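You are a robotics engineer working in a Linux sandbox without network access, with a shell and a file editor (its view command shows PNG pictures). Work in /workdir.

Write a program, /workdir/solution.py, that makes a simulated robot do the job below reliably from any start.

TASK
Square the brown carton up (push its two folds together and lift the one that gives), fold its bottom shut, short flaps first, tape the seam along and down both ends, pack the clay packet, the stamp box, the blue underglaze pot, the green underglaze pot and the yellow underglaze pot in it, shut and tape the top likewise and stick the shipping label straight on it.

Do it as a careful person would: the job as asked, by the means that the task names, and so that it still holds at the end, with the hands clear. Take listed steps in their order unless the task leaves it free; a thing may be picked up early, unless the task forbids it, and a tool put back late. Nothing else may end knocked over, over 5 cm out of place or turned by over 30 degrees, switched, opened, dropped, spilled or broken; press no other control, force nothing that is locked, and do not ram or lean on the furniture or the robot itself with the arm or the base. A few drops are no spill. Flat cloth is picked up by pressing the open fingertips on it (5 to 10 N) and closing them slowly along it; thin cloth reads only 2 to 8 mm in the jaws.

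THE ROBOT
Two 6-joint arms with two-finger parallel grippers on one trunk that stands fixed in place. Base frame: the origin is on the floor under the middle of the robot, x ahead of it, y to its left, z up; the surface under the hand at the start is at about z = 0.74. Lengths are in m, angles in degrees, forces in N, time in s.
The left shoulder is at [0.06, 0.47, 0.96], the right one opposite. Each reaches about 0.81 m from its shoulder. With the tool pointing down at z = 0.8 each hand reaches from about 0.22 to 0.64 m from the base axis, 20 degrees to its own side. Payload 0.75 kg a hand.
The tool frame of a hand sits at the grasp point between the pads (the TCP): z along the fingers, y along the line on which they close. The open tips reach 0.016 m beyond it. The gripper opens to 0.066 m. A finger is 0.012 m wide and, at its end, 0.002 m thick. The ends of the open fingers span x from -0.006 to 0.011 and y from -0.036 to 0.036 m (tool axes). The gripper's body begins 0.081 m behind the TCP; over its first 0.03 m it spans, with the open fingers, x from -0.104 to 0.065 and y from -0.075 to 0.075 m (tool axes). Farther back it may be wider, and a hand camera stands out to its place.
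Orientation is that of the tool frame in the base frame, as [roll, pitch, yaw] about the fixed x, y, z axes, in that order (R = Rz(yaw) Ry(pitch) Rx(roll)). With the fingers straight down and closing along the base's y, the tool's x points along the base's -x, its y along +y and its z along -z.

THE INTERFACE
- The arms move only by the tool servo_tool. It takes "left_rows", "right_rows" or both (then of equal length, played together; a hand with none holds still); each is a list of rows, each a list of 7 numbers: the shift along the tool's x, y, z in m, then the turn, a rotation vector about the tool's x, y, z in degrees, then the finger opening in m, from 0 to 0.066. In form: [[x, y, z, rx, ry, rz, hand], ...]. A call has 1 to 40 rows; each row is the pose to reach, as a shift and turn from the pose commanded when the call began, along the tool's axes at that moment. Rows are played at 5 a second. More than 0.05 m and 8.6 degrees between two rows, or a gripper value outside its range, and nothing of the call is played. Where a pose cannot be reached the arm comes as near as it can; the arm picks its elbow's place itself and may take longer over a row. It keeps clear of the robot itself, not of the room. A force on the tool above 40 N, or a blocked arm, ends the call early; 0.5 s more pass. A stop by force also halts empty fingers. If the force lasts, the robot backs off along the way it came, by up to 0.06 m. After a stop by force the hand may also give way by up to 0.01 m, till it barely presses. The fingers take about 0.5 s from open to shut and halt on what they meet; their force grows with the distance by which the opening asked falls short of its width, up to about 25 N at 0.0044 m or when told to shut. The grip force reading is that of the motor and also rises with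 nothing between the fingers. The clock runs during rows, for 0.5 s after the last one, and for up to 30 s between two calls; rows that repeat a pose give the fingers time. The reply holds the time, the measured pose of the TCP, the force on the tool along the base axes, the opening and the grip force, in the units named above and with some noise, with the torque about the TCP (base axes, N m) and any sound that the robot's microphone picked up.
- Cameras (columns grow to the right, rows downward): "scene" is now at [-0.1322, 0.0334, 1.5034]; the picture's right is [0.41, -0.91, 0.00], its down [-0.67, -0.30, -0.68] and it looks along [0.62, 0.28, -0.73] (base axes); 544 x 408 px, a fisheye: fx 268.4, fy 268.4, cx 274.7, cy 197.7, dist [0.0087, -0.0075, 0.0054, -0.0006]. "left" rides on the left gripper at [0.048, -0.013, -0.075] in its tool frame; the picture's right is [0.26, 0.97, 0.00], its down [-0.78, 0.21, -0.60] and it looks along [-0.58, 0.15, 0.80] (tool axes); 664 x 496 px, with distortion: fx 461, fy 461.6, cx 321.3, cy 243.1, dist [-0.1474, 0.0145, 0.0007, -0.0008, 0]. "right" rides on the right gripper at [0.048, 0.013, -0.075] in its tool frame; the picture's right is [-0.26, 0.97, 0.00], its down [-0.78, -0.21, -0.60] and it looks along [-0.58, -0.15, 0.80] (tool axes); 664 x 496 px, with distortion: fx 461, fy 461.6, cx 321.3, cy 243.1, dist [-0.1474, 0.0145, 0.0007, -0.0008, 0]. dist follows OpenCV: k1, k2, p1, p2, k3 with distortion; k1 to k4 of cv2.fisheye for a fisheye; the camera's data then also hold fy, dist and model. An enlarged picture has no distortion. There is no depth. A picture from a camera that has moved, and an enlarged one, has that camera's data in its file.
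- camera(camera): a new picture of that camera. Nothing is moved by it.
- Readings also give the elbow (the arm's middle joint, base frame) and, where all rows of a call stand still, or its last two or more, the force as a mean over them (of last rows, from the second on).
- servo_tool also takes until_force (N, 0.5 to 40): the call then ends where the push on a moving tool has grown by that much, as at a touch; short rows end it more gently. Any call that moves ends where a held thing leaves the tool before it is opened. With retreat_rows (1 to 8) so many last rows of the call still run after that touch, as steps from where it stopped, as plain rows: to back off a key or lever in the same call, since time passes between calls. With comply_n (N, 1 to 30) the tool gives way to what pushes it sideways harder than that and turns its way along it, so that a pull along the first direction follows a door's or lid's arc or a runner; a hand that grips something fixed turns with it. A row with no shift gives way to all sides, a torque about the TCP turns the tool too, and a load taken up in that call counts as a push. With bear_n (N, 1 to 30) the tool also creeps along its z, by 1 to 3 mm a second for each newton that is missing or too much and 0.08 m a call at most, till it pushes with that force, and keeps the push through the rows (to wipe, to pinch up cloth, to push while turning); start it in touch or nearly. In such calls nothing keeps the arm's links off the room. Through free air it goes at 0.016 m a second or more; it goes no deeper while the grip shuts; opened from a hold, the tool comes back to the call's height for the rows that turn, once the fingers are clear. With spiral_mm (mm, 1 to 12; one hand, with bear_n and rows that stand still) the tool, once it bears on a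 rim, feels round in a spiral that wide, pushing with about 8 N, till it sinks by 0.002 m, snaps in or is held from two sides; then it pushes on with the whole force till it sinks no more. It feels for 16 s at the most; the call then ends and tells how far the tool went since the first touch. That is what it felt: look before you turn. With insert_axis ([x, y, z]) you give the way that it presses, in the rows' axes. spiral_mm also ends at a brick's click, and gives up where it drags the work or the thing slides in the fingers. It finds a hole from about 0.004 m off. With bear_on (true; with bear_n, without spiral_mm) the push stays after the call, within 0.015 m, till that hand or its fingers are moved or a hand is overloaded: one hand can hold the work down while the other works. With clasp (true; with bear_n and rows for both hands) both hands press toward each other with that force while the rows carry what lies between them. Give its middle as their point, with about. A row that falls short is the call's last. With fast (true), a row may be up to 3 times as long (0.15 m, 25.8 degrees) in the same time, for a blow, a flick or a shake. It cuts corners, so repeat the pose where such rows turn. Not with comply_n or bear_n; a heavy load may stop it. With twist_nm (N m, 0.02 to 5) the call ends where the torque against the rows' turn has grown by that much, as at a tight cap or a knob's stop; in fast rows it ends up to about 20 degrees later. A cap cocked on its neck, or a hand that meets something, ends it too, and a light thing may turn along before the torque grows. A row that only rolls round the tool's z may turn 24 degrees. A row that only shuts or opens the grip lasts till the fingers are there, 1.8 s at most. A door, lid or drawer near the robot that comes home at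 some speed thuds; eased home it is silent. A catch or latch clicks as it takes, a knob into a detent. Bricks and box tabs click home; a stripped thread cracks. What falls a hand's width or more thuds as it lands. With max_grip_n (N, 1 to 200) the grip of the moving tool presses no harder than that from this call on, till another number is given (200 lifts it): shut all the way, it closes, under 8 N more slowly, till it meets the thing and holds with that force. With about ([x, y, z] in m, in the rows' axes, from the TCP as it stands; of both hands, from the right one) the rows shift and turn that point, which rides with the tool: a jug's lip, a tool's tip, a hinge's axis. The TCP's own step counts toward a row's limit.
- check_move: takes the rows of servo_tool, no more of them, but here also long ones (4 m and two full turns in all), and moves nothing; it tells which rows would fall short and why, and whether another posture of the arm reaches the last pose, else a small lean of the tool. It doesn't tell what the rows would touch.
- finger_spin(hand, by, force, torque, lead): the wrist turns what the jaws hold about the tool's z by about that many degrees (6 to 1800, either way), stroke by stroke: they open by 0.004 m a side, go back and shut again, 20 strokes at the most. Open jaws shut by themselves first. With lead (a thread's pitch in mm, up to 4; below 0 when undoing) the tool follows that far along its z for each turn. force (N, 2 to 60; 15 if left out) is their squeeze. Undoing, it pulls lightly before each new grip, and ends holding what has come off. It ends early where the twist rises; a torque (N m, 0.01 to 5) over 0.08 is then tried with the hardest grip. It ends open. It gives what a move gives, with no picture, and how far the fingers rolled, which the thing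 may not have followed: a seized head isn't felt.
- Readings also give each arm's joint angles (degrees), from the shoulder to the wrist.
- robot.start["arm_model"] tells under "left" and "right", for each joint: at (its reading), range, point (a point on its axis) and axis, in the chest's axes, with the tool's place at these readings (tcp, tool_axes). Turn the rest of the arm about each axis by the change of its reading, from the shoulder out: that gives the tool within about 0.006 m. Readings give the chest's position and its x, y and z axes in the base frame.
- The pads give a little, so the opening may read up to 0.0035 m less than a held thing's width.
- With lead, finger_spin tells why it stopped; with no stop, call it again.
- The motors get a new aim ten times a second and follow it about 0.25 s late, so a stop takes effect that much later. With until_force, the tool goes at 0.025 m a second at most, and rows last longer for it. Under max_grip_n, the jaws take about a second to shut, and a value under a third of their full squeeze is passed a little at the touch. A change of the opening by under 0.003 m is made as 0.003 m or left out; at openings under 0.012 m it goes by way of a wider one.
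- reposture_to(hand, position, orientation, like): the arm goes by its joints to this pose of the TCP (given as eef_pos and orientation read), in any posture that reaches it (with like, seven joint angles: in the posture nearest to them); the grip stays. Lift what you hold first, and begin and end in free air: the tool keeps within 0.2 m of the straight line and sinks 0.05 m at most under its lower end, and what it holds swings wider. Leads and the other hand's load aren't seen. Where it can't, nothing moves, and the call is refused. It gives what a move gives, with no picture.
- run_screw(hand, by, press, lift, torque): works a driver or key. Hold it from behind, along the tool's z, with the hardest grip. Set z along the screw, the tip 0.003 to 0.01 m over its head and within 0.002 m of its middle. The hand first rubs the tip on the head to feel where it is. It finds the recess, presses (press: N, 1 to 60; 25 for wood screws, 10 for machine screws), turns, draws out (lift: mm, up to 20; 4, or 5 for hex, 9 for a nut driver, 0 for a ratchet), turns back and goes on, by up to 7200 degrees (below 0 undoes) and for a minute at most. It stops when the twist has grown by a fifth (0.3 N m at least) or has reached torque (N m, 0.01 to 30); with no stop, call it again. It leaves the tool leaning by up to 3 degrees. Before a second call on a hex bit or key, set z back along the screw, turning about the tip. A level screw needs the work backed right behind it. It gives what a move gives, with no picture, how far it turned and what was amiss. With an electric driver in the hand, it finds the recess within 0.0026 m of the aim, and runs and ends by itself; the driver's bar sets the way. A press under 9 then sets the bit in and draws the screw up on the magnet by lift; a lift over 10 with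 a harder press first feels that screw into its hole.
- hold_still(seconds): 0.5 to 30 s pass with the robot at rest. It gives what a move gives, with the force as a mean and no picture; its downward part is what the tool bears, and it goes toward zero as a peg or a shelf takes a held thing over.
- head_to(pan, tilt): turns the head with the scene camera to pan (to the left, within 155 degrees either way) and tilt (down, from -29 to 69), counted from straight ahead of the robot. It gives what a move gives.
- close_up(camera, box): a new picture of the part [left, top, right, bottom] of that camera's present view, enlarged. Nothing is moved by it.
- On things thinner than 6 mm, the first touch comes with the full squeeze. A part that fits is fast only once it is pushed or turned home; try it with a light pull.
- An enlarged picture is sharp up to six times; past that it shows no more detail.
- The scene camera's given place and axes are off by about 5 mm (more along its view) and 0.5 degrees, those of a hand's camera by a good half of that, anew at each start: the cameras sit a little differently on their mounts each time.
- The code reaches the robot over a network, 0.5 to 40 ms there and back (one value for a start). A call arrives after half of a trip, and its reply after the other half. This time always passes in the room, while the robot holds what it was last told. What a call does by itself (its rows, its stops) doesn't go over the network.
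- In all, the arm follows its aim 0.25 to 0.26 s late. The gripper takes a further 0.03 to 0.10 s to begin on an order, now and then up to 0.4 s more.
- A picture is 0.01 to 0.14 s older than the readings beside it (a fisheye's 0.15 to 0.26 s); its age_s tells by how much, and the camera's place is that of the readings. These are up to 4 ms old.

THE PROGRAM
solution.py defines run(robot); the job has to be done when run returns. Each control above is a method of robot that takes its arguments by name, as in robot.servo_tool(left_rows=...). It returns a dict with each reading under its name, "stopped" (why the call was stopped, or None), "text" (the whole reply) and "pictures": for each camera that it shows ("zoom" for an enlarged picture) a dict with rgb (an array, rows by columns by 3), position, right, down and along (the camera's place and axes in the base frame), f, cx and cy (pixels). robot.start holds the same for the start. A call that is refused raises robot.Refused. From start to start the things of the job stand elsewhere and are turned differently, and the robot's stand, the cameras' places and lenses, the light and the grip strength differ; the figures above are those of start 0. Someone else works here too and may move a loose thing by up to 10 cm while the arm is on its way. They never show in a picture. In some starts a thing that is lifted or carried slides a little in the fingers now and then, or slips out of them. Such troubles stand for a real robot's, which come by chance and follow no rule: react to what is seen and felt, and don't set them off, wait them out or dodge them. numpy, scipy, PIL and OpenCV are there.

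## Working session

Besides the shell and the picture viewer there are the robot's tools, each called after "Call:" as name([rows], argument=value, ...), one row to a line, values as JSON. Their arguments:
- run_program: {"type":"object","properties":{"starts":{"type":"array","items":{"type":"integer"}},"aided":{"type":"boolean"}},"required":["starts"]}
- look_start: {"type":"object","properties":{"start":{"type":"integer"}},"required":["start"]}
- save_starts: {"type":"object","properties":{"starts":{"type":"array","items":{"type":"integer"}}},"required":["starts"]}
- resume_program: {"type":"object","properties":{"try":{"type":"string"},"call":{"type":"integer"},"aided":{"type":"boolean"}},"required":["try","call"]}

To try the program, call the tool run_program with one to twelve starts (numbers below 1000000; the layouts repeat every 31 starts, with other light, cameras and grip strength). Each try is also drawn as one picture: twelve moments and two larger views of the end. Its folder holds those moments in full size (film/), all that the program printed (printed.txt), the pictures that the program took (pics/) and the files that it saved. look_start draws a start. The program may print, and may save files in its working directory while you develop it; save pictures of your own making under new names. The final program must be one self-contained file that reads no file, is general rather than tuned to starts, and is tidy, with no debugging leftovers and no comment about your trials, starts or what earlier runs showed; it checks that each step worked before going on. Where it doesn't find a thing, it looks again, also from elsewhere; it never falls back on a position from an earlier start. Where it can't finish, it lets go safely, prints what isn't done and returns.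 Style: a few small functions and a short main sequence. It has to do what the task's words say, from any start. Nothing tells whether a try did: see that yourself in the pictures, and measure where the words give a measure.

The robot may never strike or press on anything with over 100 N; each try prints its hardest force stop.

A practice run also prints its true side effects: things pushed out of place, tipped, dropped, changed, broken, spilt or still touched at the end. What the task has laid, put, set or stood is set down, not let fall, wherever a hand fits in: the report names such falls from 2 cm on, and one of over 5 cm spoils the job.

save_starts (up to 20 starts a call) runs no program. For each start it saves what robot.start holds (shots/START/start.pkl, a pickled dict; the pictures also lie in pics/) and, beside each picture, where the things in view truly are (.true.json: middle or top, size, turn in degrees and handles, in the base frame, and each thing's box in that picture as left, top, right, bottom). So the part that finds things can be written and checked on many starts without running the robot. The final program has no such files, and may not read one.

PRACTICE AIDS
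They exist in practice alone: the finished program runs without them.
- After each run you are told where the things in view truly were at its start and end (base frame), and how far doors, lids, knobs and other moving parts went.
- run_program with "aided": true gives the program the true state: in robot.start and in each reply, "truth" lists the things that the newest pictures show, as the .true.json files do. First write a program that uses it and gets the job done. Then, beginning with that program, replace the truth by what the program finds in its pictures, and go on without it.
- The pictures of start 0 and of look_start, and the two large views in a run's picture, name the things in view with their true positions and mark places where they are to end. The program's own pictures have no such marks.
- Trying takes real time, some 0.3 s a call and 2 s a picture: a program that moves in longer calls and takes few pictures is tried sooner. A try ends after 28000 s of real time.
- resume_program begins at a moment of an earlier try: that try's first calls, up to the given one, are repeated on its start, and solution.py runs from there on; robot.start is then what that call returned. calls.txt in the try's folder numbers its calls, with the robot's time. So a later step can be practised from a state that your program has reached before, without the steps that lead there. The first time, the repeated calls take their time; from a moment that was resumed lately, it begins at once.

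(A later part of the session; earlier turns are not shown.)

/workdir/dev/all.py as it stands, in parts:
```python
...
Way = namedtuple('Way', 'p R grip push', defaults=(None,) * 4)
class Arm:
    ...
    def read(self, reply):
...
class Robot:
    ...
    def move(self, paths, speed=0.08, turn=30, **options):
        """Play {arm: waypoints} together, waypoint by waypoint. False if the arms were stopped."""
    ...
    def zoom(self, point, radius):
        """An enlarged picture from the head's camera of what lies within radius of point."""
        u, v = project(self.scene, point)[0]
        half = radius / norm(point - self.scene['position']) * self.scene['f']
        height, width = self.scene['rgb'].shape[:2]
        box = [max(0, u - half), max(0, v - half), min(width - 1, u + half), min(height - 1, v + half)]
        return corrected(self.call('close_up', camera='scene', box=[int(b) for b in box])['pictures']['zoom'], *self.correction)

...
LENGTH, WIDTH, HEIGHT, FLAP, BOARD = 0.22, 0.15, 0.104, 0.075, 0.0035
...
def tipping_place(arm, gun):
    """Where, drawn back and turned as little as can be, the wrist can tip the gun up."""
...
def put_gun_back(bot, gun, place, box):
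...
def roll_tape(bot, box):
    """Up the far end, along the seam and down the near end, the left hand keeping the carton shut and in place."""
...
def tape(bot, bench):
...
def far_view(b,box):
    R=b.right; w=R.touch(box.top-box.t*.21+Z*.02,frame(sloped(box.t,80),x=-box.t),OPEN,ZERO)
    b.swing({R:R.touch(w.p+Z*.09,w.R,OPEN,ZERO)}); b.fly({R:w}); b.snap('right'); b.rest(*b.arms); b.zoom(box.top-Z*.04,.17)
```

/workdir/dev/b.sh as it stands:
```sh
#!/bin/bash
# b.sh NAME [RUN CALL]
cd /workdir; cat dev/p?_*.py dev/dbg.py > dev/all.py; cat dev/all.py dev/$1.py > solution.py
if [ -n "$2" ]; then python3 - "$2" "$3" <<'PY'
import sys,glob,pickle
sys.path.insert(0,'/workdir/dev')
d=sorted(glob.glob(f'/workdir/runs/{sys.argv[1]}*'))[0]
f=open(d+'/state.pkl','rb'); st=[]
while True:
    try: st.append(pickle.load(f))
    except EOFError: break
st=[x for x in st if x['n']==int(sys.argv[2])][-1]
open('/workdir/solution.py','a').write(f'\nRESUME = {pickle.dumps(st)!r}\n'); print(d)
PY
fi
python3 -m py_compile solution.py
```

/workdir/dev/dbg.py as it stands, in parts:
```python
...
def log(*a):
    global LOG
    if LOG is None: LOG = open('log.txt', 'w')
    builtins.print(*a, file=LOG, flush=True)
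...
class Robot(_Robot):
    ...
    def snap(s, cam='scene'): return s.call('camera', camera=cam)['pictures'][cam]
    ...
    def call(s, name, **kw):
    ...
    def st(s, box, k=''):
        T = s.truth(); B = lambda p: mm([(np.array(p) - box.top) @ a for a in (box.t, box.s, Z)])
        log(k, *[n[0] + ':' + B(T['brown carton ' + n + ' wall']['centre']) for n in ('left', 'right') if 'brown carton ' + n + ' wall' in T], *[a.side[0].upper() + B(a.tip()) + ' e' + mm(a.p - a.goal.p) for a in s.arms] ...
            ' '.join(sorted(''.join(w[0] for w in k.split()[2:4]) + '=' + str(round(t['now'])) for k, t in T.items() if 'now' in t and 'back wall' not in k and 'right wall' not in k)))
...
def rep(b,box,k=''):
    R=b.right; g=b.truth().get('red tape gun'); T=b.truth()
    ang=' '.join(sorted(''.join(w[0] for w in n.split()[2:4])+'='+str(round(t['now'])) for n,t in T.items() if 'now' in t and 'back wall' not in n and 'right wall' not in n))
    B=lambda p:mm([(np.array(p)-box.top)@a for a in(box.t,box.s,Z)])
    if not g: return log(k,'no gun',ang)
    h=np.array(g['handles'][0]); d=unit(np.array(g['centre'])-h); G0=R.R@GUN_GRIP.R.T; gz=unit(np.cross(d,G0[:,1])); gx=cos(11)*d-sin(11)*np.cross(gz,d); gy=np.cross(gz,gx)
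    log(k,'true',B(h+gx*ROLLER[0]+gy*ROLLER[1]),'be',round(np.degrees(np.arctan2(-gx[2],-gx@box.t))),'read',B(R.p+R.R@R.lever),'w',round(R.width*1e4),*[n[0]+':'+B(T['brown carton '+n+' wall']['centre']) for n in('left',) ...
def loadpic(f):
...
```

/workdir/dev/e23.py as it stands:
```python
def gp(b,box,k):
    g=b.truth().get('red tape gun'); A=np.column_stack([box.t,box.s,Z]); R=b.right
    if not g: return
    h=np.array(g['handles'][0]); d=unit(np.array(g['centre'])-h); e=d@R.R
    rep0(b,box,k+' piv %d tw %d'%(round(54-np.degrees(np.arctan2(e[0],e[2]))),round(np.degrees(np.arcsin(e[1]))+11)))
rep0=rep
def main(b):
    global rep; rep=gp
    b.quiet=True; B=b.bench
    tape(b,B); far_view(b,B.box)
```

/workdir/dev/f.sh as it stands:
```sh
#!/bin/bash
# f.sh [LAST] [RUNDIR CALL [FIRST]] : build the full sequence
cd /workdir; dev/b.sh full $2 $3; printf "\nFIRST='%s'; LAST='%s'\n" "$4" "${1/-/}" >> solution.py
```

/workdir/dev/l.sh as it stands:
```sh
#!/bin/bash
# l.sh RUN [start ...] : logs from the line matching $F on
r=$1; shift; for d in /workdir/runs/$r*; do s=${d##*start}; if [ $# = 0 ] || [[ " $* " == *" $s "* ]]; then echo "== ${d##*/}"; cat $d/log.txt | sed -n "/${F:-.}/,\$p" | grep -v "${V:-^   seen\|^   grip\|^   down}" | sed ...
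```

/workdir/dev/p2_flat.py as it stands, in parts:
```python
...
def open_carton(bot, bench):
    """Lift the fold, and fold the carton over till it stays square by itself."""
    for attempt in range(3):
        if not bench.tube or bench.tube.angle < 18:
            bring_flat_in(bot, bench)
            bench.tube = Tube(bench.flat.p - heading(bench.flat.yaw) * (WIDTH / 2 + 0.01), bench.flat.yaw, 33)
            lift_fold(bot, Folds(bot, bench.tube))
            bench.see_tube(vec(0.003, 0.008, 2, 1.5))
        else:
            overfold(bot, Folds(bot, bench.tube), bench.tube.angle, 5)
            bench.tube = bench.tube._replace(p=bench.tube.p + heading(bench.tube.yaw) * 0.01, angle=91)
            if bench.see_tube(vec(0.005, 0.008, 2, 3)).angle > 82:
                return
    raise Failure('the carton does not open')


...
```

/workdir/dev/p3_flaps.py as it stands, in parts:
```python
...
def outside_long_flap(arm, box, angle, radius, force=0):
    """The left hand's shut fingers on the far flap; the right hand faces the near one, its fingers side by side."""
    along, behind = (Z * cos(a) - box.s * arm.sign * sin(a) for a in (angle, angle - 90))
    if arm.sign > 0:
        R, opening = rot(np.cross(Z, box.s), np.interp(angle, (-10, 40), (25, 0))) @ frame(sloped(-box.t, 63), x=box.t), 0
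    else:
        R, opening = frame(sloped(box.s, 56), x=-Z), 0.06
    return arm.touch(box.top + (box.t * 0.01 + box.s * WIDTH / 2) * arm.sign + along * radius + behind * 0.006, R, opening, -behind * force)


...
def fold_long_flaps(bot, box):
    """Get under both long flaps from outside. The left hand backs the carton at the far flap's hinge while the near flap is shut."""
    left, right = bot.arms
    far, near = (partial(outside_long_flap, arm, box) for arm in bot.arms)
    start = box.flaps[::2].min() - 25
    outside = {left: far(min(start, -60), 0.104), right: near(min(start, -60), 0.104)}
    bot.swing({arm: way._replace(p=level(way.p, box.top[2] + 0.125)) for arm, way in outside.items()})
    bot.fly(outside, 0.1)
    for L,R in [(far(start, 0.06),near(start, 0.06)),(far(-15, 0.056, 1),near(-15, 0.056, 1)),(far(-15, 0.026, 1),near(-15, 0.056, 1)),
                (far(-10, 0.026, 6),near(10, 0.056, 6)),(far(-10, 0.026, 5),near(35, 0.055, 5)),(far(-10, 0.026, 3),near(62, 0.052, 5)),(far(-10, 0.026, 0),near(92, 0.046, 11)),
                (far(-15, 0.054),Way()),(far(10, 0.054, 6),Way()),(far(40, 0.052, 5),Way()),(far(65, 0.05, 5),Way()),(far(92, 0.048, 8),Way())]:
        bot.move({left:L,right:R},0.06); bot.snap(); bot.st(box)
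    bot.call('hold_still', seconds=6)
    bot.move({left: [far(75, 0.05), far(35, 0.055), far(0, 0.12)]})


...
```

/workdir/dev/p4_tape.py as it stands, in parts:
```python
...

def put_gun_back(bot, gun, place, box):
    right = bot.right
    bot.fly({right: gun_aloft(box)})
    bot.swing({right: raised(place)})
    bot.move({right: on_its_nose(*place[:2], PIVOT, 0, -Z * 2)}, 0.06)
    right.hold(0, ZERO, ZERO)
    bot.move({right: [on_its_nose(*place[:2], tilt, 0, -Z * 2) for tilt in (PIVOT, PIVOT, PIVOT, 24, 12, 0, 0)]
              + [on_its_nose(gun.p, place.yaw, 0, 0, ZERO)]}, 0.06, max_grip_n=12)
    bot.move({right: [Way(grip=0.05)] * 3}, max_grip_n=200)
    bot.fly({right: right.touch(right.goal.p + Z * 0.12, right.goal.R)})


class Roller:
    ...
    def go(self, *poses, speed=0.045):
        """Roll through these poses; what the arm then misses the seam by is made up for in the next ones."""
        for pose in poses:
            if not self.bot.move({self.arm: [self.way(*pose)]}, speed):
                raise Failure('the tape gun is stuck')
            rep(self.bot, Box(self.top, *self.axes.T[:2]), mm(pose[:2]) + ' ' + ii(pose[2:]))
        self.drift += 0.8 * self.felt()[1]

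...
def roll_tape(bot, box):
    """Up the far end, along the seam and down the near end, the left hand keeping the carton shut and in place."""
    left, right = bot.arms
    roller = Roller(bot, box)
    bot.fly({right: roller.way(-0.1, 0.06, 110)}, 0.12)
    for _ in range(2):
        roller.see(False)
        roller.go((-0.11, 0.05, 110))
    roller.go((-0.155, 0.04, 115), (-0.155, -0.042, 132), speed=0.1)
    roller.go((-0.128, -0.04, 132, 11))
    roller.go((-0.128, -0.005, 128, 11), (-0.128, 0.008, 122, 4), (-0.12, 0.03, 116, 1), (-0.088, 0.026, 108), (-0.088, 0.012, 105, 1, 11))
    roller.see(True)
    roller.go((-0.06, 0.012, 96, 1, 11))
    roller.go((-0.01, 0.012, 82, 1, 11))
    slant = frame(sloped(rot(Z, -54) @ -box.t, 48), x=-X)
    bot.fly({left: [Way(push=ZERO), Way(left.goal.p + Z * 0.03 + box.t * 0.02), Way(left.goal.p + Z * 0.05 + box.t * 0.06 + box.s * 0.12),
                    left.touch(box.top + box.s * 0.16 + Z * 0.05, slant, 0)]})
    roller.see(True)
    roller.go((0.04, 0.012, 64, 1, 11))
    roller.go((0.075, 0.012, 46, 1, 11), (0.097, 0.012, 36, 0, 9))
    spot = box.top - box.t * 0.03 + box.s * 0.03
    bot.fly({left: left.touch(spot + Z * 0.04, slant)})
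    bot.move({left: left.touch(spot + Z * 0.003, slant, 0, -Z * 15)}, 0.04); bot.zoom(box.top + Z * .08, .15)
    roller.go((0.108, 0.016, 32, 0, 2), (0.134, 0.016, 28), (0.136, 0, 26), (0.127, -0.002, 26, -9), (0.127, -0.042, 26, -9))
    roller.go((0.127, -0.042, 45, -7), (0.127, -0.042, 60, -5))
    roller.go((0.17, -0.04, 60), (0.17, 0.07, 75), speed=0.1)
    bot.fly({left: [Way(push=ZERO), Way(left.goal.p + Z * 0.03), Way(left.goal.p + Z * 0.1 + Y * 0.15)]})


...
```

Call:
resume_program(try="095_start7", call=189, aided=true)

```text
start 7: the program ran to its end; ended at 380 s after 11 calls; force stops 1, the hardest at 40 N; side effects: carton back bottom is still touched; carton front bottom is still touched; tape gun is still touched; picture: runs/096_start7/film.png
truly, at the start (base frame, m): brown carton middle [0.389, -0.075, 0.742], turned -76.0 degrees; clay packet middle [0.453, 0.282, 0.759], turned 64.0 degrees; brown carton inside top [0.341, -0.086, 0.818], turned -76.0 degrees; stamp box middle [0.468, 0.152, 0.756], turned 127.0 degrees; blue underglaze pot middle [0.366, 0.25, 0.763], turned 90.0 degrees; green underglaze pot middle [0.338, 0.158, 0.763], turned 139.0 degrees; yellow underglaze pot middle [0.325, 0.318, 0.763], turned -26.0 degrees; shipping label middle [0.59, 0.271, 0.815], turned -68.0 degrees; brown carton left bottom flap middle [0.294, -0.061, 0.748], turned to 0.0 degrees (shut 90.0, open 0.0); brown carton left wall middle [0.381, -0.04, 0.748], turned to 2.0 degrees (shut 90.0, open 0.0); brown carton front bottom flap middle [0.298, -0.097, 0.742], turned to 0.0 degrees (shut 90.0, open 0.0); brown carton left top flap middle [0.468, -0.019, 0.748], turned to 0.0 degrees (shut 90.0, open 0.0); brown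 carton back wall middle [0.424, -0.22, 0.751], turned to 178.0 degrees (shut 90.0, open 0.0); brown carton back bottom flap middle [0.333, -0.242, 0.751], turned to 0.0 degrees (shut 90.0, open 0.0); brown carton front top flap middle [0.48, -0.053, 0.742], turned to 0.0 degrees (shut 90.0, open 0.0); brown carton back top flap middle [0.515, -0.198, 0.751], turned to 0.0 degrees (shut 90.0, open 0.0)
truly, at the end (base frame, m): brown carton middle [0.348, -0.149, 0.871], turned -40.0 degrees; clay packet middle [0.272, 0.449, 0.759], turned 88.0 degrees; brown carton inside top [0.397, -0.09, 0.921], turned -40.0 degrees; stamp box middle [0.375, 0.449, 0.756], turned 88.0 degrees; blue underglaze pot middle [0.332, 0.538, 0.763], turned 90.0 degrees; green underglaze pot middle [0.394, 0.539, 0.763], turned 139.0 degrees; yellow underglaze pot middle [0.273, 0.539, 0.763], turned -26.0 degrees; shipping label middle [0.59, 0.271, 0.815], turned -68.0 degrees; brown carton left bottom flap middle [0.342, -0.046, 0.921], turned to 94.0 degrees (shut 90.0, open 0.0); red tape gun middle [0.617, -0.514, 0.767], turned -145.0 degrees; brown carton left wall middle [0.314, -0.02, 0.871], turned to 87.6 degrees (shut 90.0, open 0.0); brown carton back bottom flap middle [0.427, -0.065, 0.929], turned to 86.5 degrees (shut 90.0, open 0.0); brown carton front bottom flap middle [0.372, -0.12, 0.927], turned to 89.6 degrees (shut 90.0, open 0.0); brown carton back wall middle [0.451, -0.036, 0.871], turned to 92.4 degrees (shut 90.0, open 0.0); brown carton right bottom flap middle [0.457, -0.139, 0.919], turned to 96.3 degrees (shut 90.0, open 0.0); brown carton left top flap middle [0.314, -0.02, 0.782], turned to -0.0 degrees (shut 90.0, open 0.0)
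truly, parts that move: brown carton left bottom flap turns from 90 (shut) to 0 (open) degrees: 0 at the start, 0 to 95.9 on the way, 94 at the end; brown carton left wall turns from 90 (shut) to 0 (open) degrees: 2 at the start, 2 to 87.6 on the way, 87.6 at the end; brown carton front bottom flap turns from 90 (shut) to 0 (open) degrees: 0 at the start, 0 to 90.5 on the way, 89.6 at the end; brown carton left top flap turns from 90 (shut) to 0 (open) degrees: 0 at the start, 0 to 0 on the way, -0 at the end; brown carton back wall turns from 90 (shut) to 0 (open) degrees: 178 at the start, 92.4 to 178 on the way, 92.4 at the end; brown carton back bottom flap turns from 90 (shut) to 0 (open) degrees: 0 at the start, 0 to 88.1 on the way, 86.5 at the end; brown carton front top flap turns from 90 (shut) to 0 (open) degrees: 0 at the start, -0.1 to 0.8 on the way, 0.8 at the end; brown carton back top flap turns from 90 (shut) to 0 (open) degrees: 0 at the start, 0 to 0 on the way, 0 at the end
```

```bash
cd /workdir && dev/l.sh 096; cat runs/096_start7/calls.txt | tail -12; python3 dev/m.py 096 2 500 | tail -1
```

```text
== 096_start7
   ! 191 tape>see_gun>find>rest>swing>fly heard: thud
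   gun 545,-526,769 23 -92,-39,0 0
   ! 200 tape>take_gun>fly stopped in row 4 (right hand): the force on the tool passed its limit at 40 N 
200 R p607,-512,812 e0,0,0 r0,0,0 f-3,1,4 w50 |
FAILURE an arm met something on its way [('main', 1647), ('tape', 1315), ('take_gun', 1215), ('fly', 261)]
189 366.0 s close_up
190 366.1 s close_up
191 368.9 s servo_tool
192 369.9 s head_to
193 369.9 s camera
194 370.0 s close_up
195 371.6 s head_to
196 371.6 s camera
197 371.7 s close_up
198 377.6 s servo_tool
199 378.8 s servo_tool
200 380.5 s servo_tool
/workdir/runs/096_start7 4
```

View /workdir/tmp/m.png

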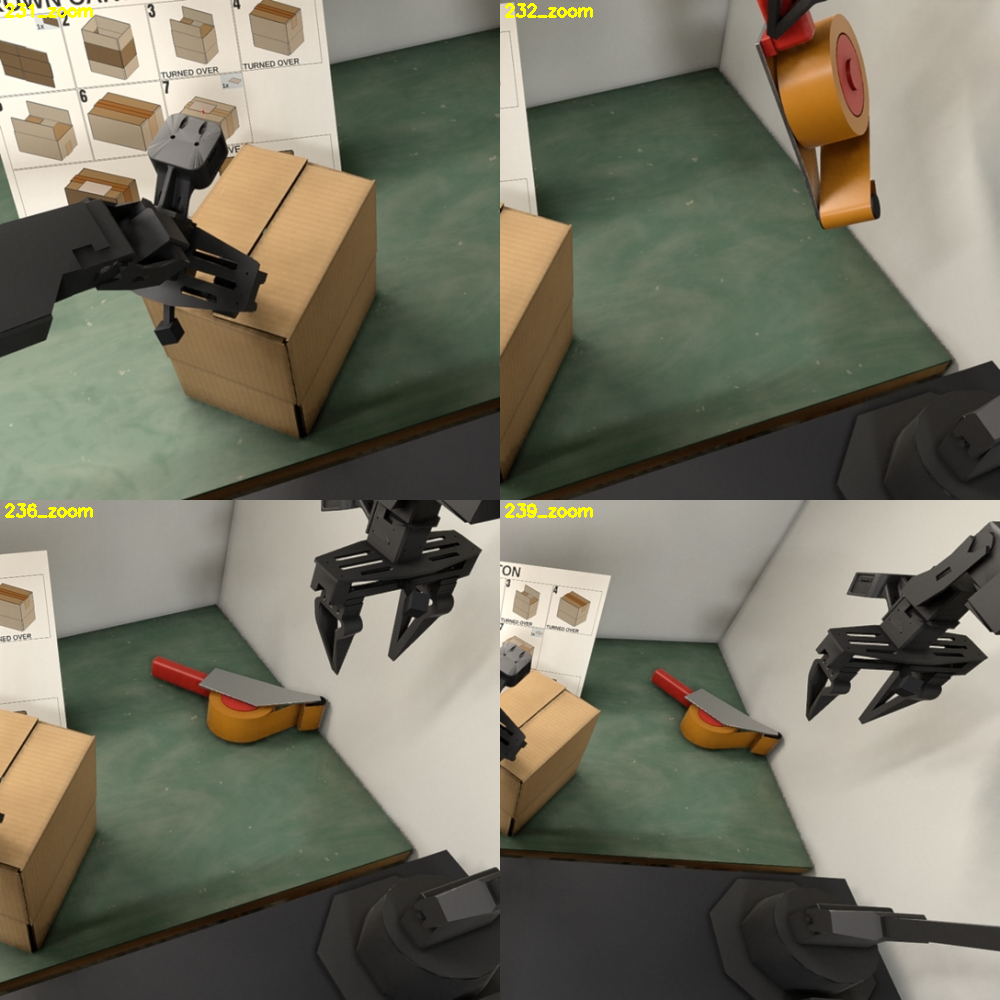

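```bash
cd /workdir && python3 - <<'E'
s=open('dev/e23.py').read()
s=s.replace("    tape(b,B); far_view(b,B.box)","""    if b.right.weight:
        roll_tape(b,B.box._replace(top=B.box.top+Z*BOARD)); put_gun_back(b,B.gun,tipping_place(b.right,B.gun),B.box)
    else: tape(b,B)
    far_view(b,B.box)""")
open('dev/e23.py','w').write(s)
E
dev/b.sh e23 095_start7 189
```

```text
/workdir/runs/095_start7
```

Call:
resume_program(try="095_start7", call=189, aided=true)

```text
start 7: the program ran to its end; ended at 449 s after 46 calls; force stops 0; side effects: none; picture: runs/097_start7/film.png
truly, at the start (base frame, m): brown carton middle [0.389, -0.075, 0.742], turned -76.0 degrees; clay packet middle [0.453, 0.282, 0.759], turned 64.0 degrees; brown carton inside top [0.341, -0.086, 0.818], turned -76.0 degrees; stamp box middle [0.468, 0.152, 0.756], turned 127.0 degrees; blue underglaze pot middle [0.366, 0.25, 0.763], turned 90.0 degrees; green underglaze pot middle [0.338, 0.158, 0.763], turned 139.0 degrees; yellow underglaze pot middle [0.325, 0.318, 0.763], turned -26.0 degrees; shipping label middle [0.59, 0.271, 0.815], turned -68.0 degrees; brown carton left bottom flap middle [0.294, -0.061, 0.748], turned to 0.0 degrees (shut 90.0, open 0.0); brown carton left wall middle [0.381, -0.04, 0.748], turned to 2.0 degrees (shut 90.0, open 0.0); brown carton front bottom flap middle [0.298, -0.097, 0.742], turned to 0.0 degrees (shut 90.0, open 0.0); brown carton left top flap middle [0.468, -0.019, 0.748], turned to 0.0 degrees (shut 90.0, open 0.0); brown carton back wall middle [0.424, -0.22, 0.751], turned to 178.0 degrees (shut 90.0, open 0.0); brown carton back bottom flap middle [0.333, -0.242, 0.751], turned to 0.0 degrees (shut 90.0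, open 0.0); brown carton front top flap middle [0.48, -0.053, 0.742], turned to 0.0 degrees (shut 90.0, open 0.0); brown carton back top flap middle [0.515, -0.198, 0.751], turned to 0.0 degrees (shut 90.0, open 0.0)
truly, at the end (base frame, m): brown carton middle [0.349, -0.152, 0.871], turned -40.0 degrees; clay packet middle [0.272, 0.449, 0.759], turned 88.0 degrees; brown carton inside top [0.399, -0.093, 0.921], turned -40.0 degrees; stamp box middle [0.375, 0.449, 0.756], turned 88.0 degrees; blue underglaze pot middle [0.332, 0.538, 0.763], turned 90.0 degrees; green underglaze pot middle [0.394, 0.539, 0.763], turned 139.0 degrees; yellow underglaze pot middle [0.273, 0.539, 0.763], turned -26.0 degrees; shipping label middle [0.59, 0.271, 0.815], turned -68.0 degrees; middle mould piece middle [0.5, 0.578, 0.779], turned -85.0 degrees; middle mould piece middle [0.435, 0.663, 0.779], turned -98.0 degrees; red tape gun middle [0.498, -0.441, 0.769], turned -11.0 degrees; brown carton front bottom flap middle [0.374, -0.122, 0.927], turned to 90.4 degrees (shut 90.0, open 0.0); brown carton right bottom flap middle [0.459, -0.141, 0.918], turned to 97.2 degrees (shut 90.0, open 0.0); brown carton right wall middle [0.487, -0.166, 0.871], turned to 87.6 degrees (shut 90.0, open 0.0); pressure block middle [0.545, 0.665, 0.775], turned -86.0 degrees; red wedge middle [0.425, 0.786, 0.797], turned -90.0 degrees
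truly, parts that move: brown carton left bottom flap turns from 90 (shut) to 0 (open) degrees: 0 at the start, 0 to 95.9 on the way, 94.5 at the end; brown carton left wall turns from 90 (shut) to 0 (open) degrees: 2 at the start, 2 to 87.6 on the way, 87.6 at the end; brown carton front bottom flap turns from 90 (shut) to 0 (open) degrees: 0 at the start, 0 to 90.5 on the way, 90.4 at the end; brown carton left top flap turns from 90 (shut) to 0 (open) degrees: 0 at the start, 0 to 0 on the way, -0 at the end; brown carton back wall turns from 90 (shut) to 0 (open) degrees: 178 at the start, 92.4 to 178 on the way, 92.4 at the end; brown carton back bottom flap turns from 90 (shut) to 0 (open) degrees: 0 at the start, 0 to 90.6 on the way, 90.5 at the end; brown carton front top flap turns from 90 (shut) to 0 (open) degrees: 0 at the start, 0 to 0 on the way, 0 at the end; brown carton back top flap turns from 90 (shut) to 0 (open) degrees: 0 at the start, 0 to 0 on the way, 0 at the end
```

```bash
cd /workdir && F='^203' dev/l.sh 097; python3 dev/m.py 097 3 520 250-300 | tail -1
```

```text
== 097_start7
203 seen -87,-5,12 held -12,4,-2 -1,3,-3
   ! 204 roll_tape>go heard: rip
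-60,12 96,1,11 piv 3 tw 5 true -60,-1,10 be 98 read -61,-1,12 w 222 l:111,-7,-60
   ! 205 roll_tape>go heard: rip, rip
-10,12 82,1,11 piv 3 tw 1 true -27,-4,9 be 81 read -11,-3,13 w 217 l:111,-7,-60
   gun score 0.61
   ray -1
207 seen -23,-6,12 held -14,-3,-1 -1,2,-1
   ! 208 roll_tape>go heard: rip, rip
40,12 64,1,11 piv 2 tw -2 true 24,-4,9 be 61 read 41,-2,5 w 220 l:111,-7,-60
   ! 209 roll_tape>go heard: rip
75,12 46,1,11 piv 1 tw -4 true 61,-8,9 be 43 read 81,-3,-3 w 225 l:111,-7,-60
   ! 210 roll_tape>go heard: rip
97,12 36,0,9 piv 1 tw -5 true 83,-8,10 be 33 read 101,-4,-5 w 225 l:111,-7,-60
108,16 32,0,2 piv 0 tw 0 true 101,-7,11 be 32 read 109,-2,8 w 217 l:111,-8,-60
134,16 28 piv 0 tw 0 true 125,-8,18 be 26 read 132,-2,15 w 217 l:111,-9,-60
136,0 26 piv 0 tw 0 true 128,-8,1 be 25 read 134,-1,-1 w 217 l:111,-9,-60
   ! 217 roll_tape>go heard: rip
127,-2 26,-9 piv -1 tw 1 true 82,-3,8 be 21 read 86,5,7 w 217 l:110,-10,-60
   ! 218 roll_tape>go heard: rip
127,-42 26,-9 piv -1 tw -5 true 65,-3,7 be 14 read 77,8,-12 w 227 l:110,-10,-60
127,-42 45,-7 piv -1 tw -7 true 59,-7,9 be 29 read 81,3,-13 w 232 l:110,-10,-60
   ! 220 roll_tape>go heard: rip
127,-42 60,-5 piv -1 tw -8 true 55,-4,9 be 44 read 87,7,-10 w 235 l:110,-10,-60
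   ! 221 roll_tape>go heard: rip
170,-40 60 piv -2 tw -1 true 150,-17,-17 be 56 read 161,-5,-22 w 220 l:110,-10,-60
170,70 75 piv 2 tw 3 true 169,-17,63 be 76 read 170,-16,65 w 220 l:110,-10,-60
   ! 224 put_gun_back>fly heard: snap
/workdir/runs/097_start7 6
```

View /workdir/tmp/m.png

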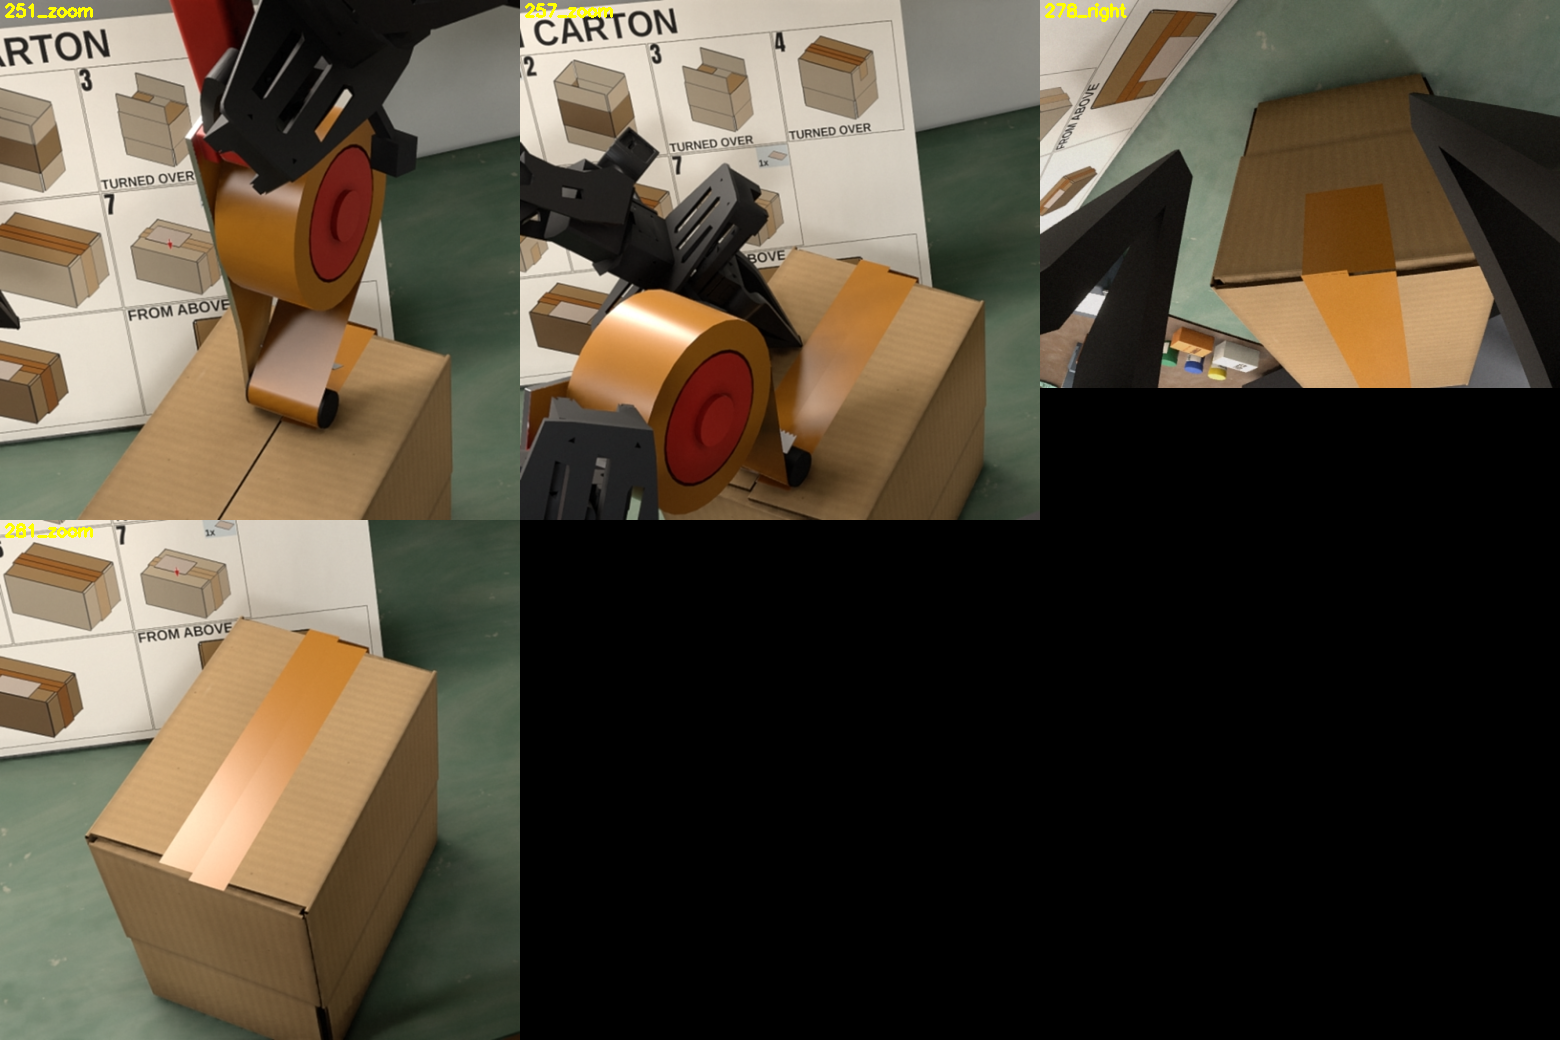

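```bash
cd /workdir && python3 - <<'E'
s=open('dev/p4_tape.py').read()
s=s.replace("roller.go((0.108, 0.016, 32, 0, 2), (0.134, 0.016, 28), (0.136, 0, 26), (0.127, -0.002, 26, -9), (0.127, -0.042, 26, -9))","roller.go((0.112, 0.012, 32, 0, 6), (0.116, 0.012, 30, 0, 1), (0.14, 0.008, 28), (0.14, -0.018, 26), (0.127, -0.02, 26, -9), (0.127, -0.048, 26, -9))")
s=s.replace("roller.go((0.127, -0.042, 45, -7), (0.127, -0.042, 60, -5))","roller.go((0.127, -0.048, 45, -7), (0.127, -0.048, 60, -5))")
s=s.replace("; bot.zoom(box.top + Z * .08, .15)\n    roller.go((0.112","\n    roller.go((0.112")
open('dev/p4_tape.py','w').write(s)
E
dev/b.sh e23 095_start7 189
```

```text
/workdir/runs/095_start7
```

Call:
resume_program(try="095_start7", call=189, aided=true)

```text
start 7: the program ran to its end; ended at 449 s after 46 calls; force stops 0; side effects: none; picture: runs/098_start7/film.png
truly, at the start (base frame, m): brown carton middle [0.389, -0.075, 0.742], turned -76.0 degrees; clay packet middle [0.453, 0.282, 0.759], turned 64.0 degrees; brown carton inside top [0.341, -0.086, 0.818], turned -76.0 degrees; stamp box middle [0.468, 0.152, 0.756], turned 127.0 degrees; blue underglaze pot middle [0.366, 0.25, 0.763], turned 90.0 degrees; green underglaze pot middle [0.338, 0.158, 0.763], turned 139.0 degrees; yellow underglaze pot middle [0.325, 0.318, 0.763], turned -26.0 degrees; shipping label middle [0.59, 0.271, 0.815], turned -68.0 degrees; brown carton left bottom flap middle [0.294, -0.061, 0.748], turned to 0.0 degrees (shut 90.0, open 0.0); brown carton left wall middle [0.381, -0.04, 0.748], turned to 2.0 degrees (shut 90.0, open 0.0); brown carton front bottom flap middle [0.298, -0.097, 0.742], turned to 0.0 degrees (shut 90.0, open 0.0);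 brown carton left top flap middle [0.468, -0.019, 0.748], turned to 0.0 degrees (shut 90.0, open 0.0); brown carton back wall middle [0.424, -0.22, 0.751], turned to 178.0 degrees (shut 90.0, open 0.0); brown carton back bottom flap middle [0.333, -0.242, 0.751], turned to 0.0 degrees (shut 90.0, open 0.0); brown carton front top flap middle [0.48, -0.053, 0.742], turned to 0.0 degrees (shut 90.0, open 0.0); brown carton back top flap middle [0.515, -0.198, 0.751], turned to 0.0 degrees (shut 90.0, open 0.0)
truly, at the end (base frame, m): brown carton middle [0.349, -0.151, 0.871], turned -40.0 degrees; clay packet middle [0.272, 0.449, 0.759], turned 88.0 degrees; brown carton inside top [0.398, -0.092, 0.921], turned -40.0 degrees; stamp box middle [0.375, 0.449, 0.756], turned 88.0 degrees; blue underglaze pot middle [0.332, 0.538, 0.763], turned 90.0 degrees; green underglaze pot middle [0.394, 0.539, 0.763], turned 139.0 degrees; yellow underglaze pot middle [0.273, 0.539, 0.763], turned -26.0 degrees; shipping label middle [0.59, 0.271, 0.815], turned -68.0 degrees; middle mould piece middle [0.5, 0.578, 0.779], turned -85.0 degrees; middle mould piece middle [0.435, 0.663, 0.779], turned -98.0 degrees; red tape gun middle [0.5, -0.44, 0.769], turned -12.0 degrees; brown carton front bottom flap middle [0.374, -0.121, 0.927], turned to 90.4 degrees (shut 90.0, open 0.0); brown carton right bottom flap middle [0.458, -0.14, 0.919], turned to 96.3 degrees (shut 90.0, open 0.0); brown carton right wall middle [0.486, -0.166, 0.871], turned to 87.6 degrees (shut 90.0, open 0.0); pressure block middle [0.545, 0.665, 0.775], turned -86.0 degrees; red wedge middle [0.425, 0.786, 0.797], turned -90.0 degrees
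truly, parts that move: brown carton left bottom flap turns from 90 (shut) to 0 (open) degrees: 0 at the start, 0 to 95.9 on the way, 94.3 at the end; brown carton left wall turns from 90 (shut) to 0 (open) degrees: 2 at the start, 2 to 87.6 on the way, 87.6 at the end; brown carton front bottom flap turns from 90 (shut) to 0 (open) degrees: 0 at the start, 0 to 90.5 on the way, 90.4 at the end; brown carton left top flap turns from 90 (shut) to 0 (open) degrees: 0 at the start, 0 to 0 on the way, -0 at the end; brown carton back wall turns from 90 (shut) to 0 (open) degrees: 178 at the start, 92.4 to 178 on the way, 92.4 at the end; brown carton back bottom flap turns from 90 (shut) to 0 (open) degrees: 0 at the start, 0 to 90.5 on the way, 90.5 at the end; brown carton front top flap turns from 90 (shut) to 0 (open) degrees: 0 at the start, 0 to 0 on the way, 0 at the end; brown carton back top flap turns from 90 (shut) to 0 (open) degrees: 0 at the start, 0 to 0 on the way, 0 at the end
```

```bash
cd /workdir && F='^75,12' dev/l.sh 098; python3 dev/m.py 098 2 500 270-300 | tail -1
```

```text
== 098_start7
75,12 46,1,11 piv 2 tw -4 true 61,-8,9 be 44 read 81,-3,-2 w 225 l:111,-7,-60
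   ! 210 roll_tape>go heard: rip
97,12 36,0,9 piv 2 tw -4 true 83,-9,8 be 34 read 99,-3,-5 w 225 l:111,-7,-60
112,12 32,0,6 piv 1 tw -2 true 102,-9,8 be 31 read 114,-2,-1 w 220 l:111,-8,-60
116,12 30,0,1 piv 1 tw 0 true 111,-7,9 be 31 read 117,-1,7 w 217 l:111,-8,-60
140,8 28 piv 1 tw 0 true 132,-10,8 be 28 read 138,-2,6 w 217 l:111,-8,-60
140,-18 26 piv 1 tw 0 true 132,-7,-18 be 26 read 138,0,-20 w 217 l:111,-8,-60
   ! 217 roll_tape>go heard: rip
127,-20 26,-9 piv -7 tw 11 true 131,-31,-45 be 35 read 108,0,-24 w 250 l:111,-8,-60
127,-48 26,-9 piv -9 tw 12 true 134,-34,-66 be 36 read 106,0,-42 w 248 l:111,-9,-60
   ! 219 roll_tape>go heard: snap
127,-48 45,-7 piv -9 tw 12 true 138,-36,-63 be 54 read 104,-2,-50 w 250 l:111,-9,-60
127,-48 60,-5 piv -9 tw 13 true 149,-34,-50 be 71 read 111,1,-46 w 250 l:111,-9,-60
170,-40 60 piv 2 tw 2 true 163,-7,-41 be 61 read 169,-5,-41 w 220 l:111,-9,-60
170,70 75 piv 2 tw 2 true 164,-7,63 be 76 read 168,-4,64 w 220 l:111,-9,-60
/workdir/runs/098_start7 2
```

View /workdir/tmp/m.png

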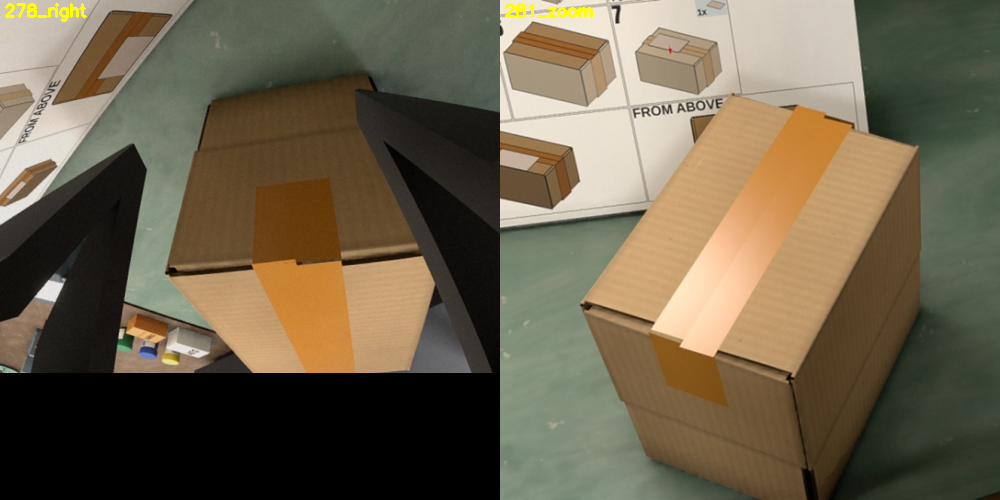

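```bash
cd /workdir && python3 - <<'E'
s=open('dev/p4_tape.py').read()
s=s.replace("(0.14, -0.018, 26), (0.127, -0.02, 26, -9), (0.127, -0.048, 26, -9))","(0.14, -0.018, 24), (0.127, -0.018, 23, -8), (0.127, -0.04, 23, -8))")
s=s.replace("roller.go((0.127, -0.048, 45, -7), (0.127, -0.048, 60, -5))","roller.go((0.127, -0.04, 45, -7), (0.127, -0.04, 60, -5))")
open('dev/p4_tape.py','w').write(s)
s=open('dev/p3_flaps.py').read()
a=s.index("    for L,R in [("); b=s.index("    bot.call('hold_still', seconds=6)")
s=s[:a]+"""    bot.move({left: [far(start, 0.06), far(-15, 0.056, 1), far(-15, 0.026, 1)] + [far(-10, 0.026, force) for force in (6, 5, 3, 0)],
              right: [near(start, 0.06), near(-15, 0.056, 1), Way(), near(10, 0.056, 6), near(35, 0.055, 5), near(62, 0.052, 5), near(92, 0.046, 11)]}, 0.05)
    bot.snap(); bot.st(box)
    bot.move({left: [far(-15, 0.054), far(10, 0.054, 6), far(40, 0.052, 5), far(65, 0.05, 5), far(92, 0.048, 8)]}, 0.05)
    bot.snap(); bot.st(box)
"""+s[b:]
s=s.replace("box.top + (box.t * 0.01 + box.s * WIDTH / 2) * arm.sign + along","box.top + box.t * 0.005 + box.s * arm.sign * WIDTH / 2 + along")
open('dev/p3_flaps.py','w').write(s)
s=open('dev/p2_flat.py').read()
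s=s.replace("for attempt in range(3):\n        if not bench.tube","for _ in range(6):\n        if not bench.tube")
open('dev/p2_flat.py','w').write(s)
s=open('dev/p4_tape.py').read()
s=s.replace("    put_gun_back(bot, gun, place, box)\n","    put_gun_back(bot, gun, place, box)\n    far_view(bot, box)\n")
open('dev/p4_tape.py','w').write(s)
s=open('dev/dbg.py').read()
s=s.replace("log(k,'true',B(h","e=d@R.R; log(k,'pv',round(54-np.degrees(np.arctan2(e[0],e[2]))),round(np.degrees(np.arcsin(e[1]))+11),'true',B(h")
open('dev/dbg.py','w').write(s)
E
cat dev/mockx.py; dev/f.sh -
```

```text
def slide(bot,flat,goal,spots,f=S.__dict__.setdefault('slide0',S.slide_flat)): f(bot,flat,goal,spots); bot.bench.flat=goal
S.slide_flat=slide
def st(s,*a):
    s.bot.rest(*s.bot.arms); s.k=getattr(s,'k',0)+1; s.tube=s.tube._replace(angle=32 if s.k==1 else 89); return s.tube
S.Bench.see_tube=st; S.Bench.tube=S.Bench.box=None
def sb(s,l,h,free=None): s.bot.rest(*(s.bot.arms if free is None else free)); s.box=s.box._replace(flaps=np.array([l,h]*2)); return s.box
S.Bench.see_box=sb
S.rep=lambda *a:None
S.Roller.straighten=lambda s:None
S.Roller.anchor=lambda s:s.go(S.X*(-.124-s.at[0]),push=S.X*3)
def fe(s,step): s.go(step/S.norm(step)*((.02-s.at[2]) if step[2] else (.125-s.at[0])))
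S.Roller.find_edge=fe
S.Roller.bear=lambda s,push:s.go(S.Z*(.012-s.at[2]) if push[2] else S.ZERO,push=push)
```

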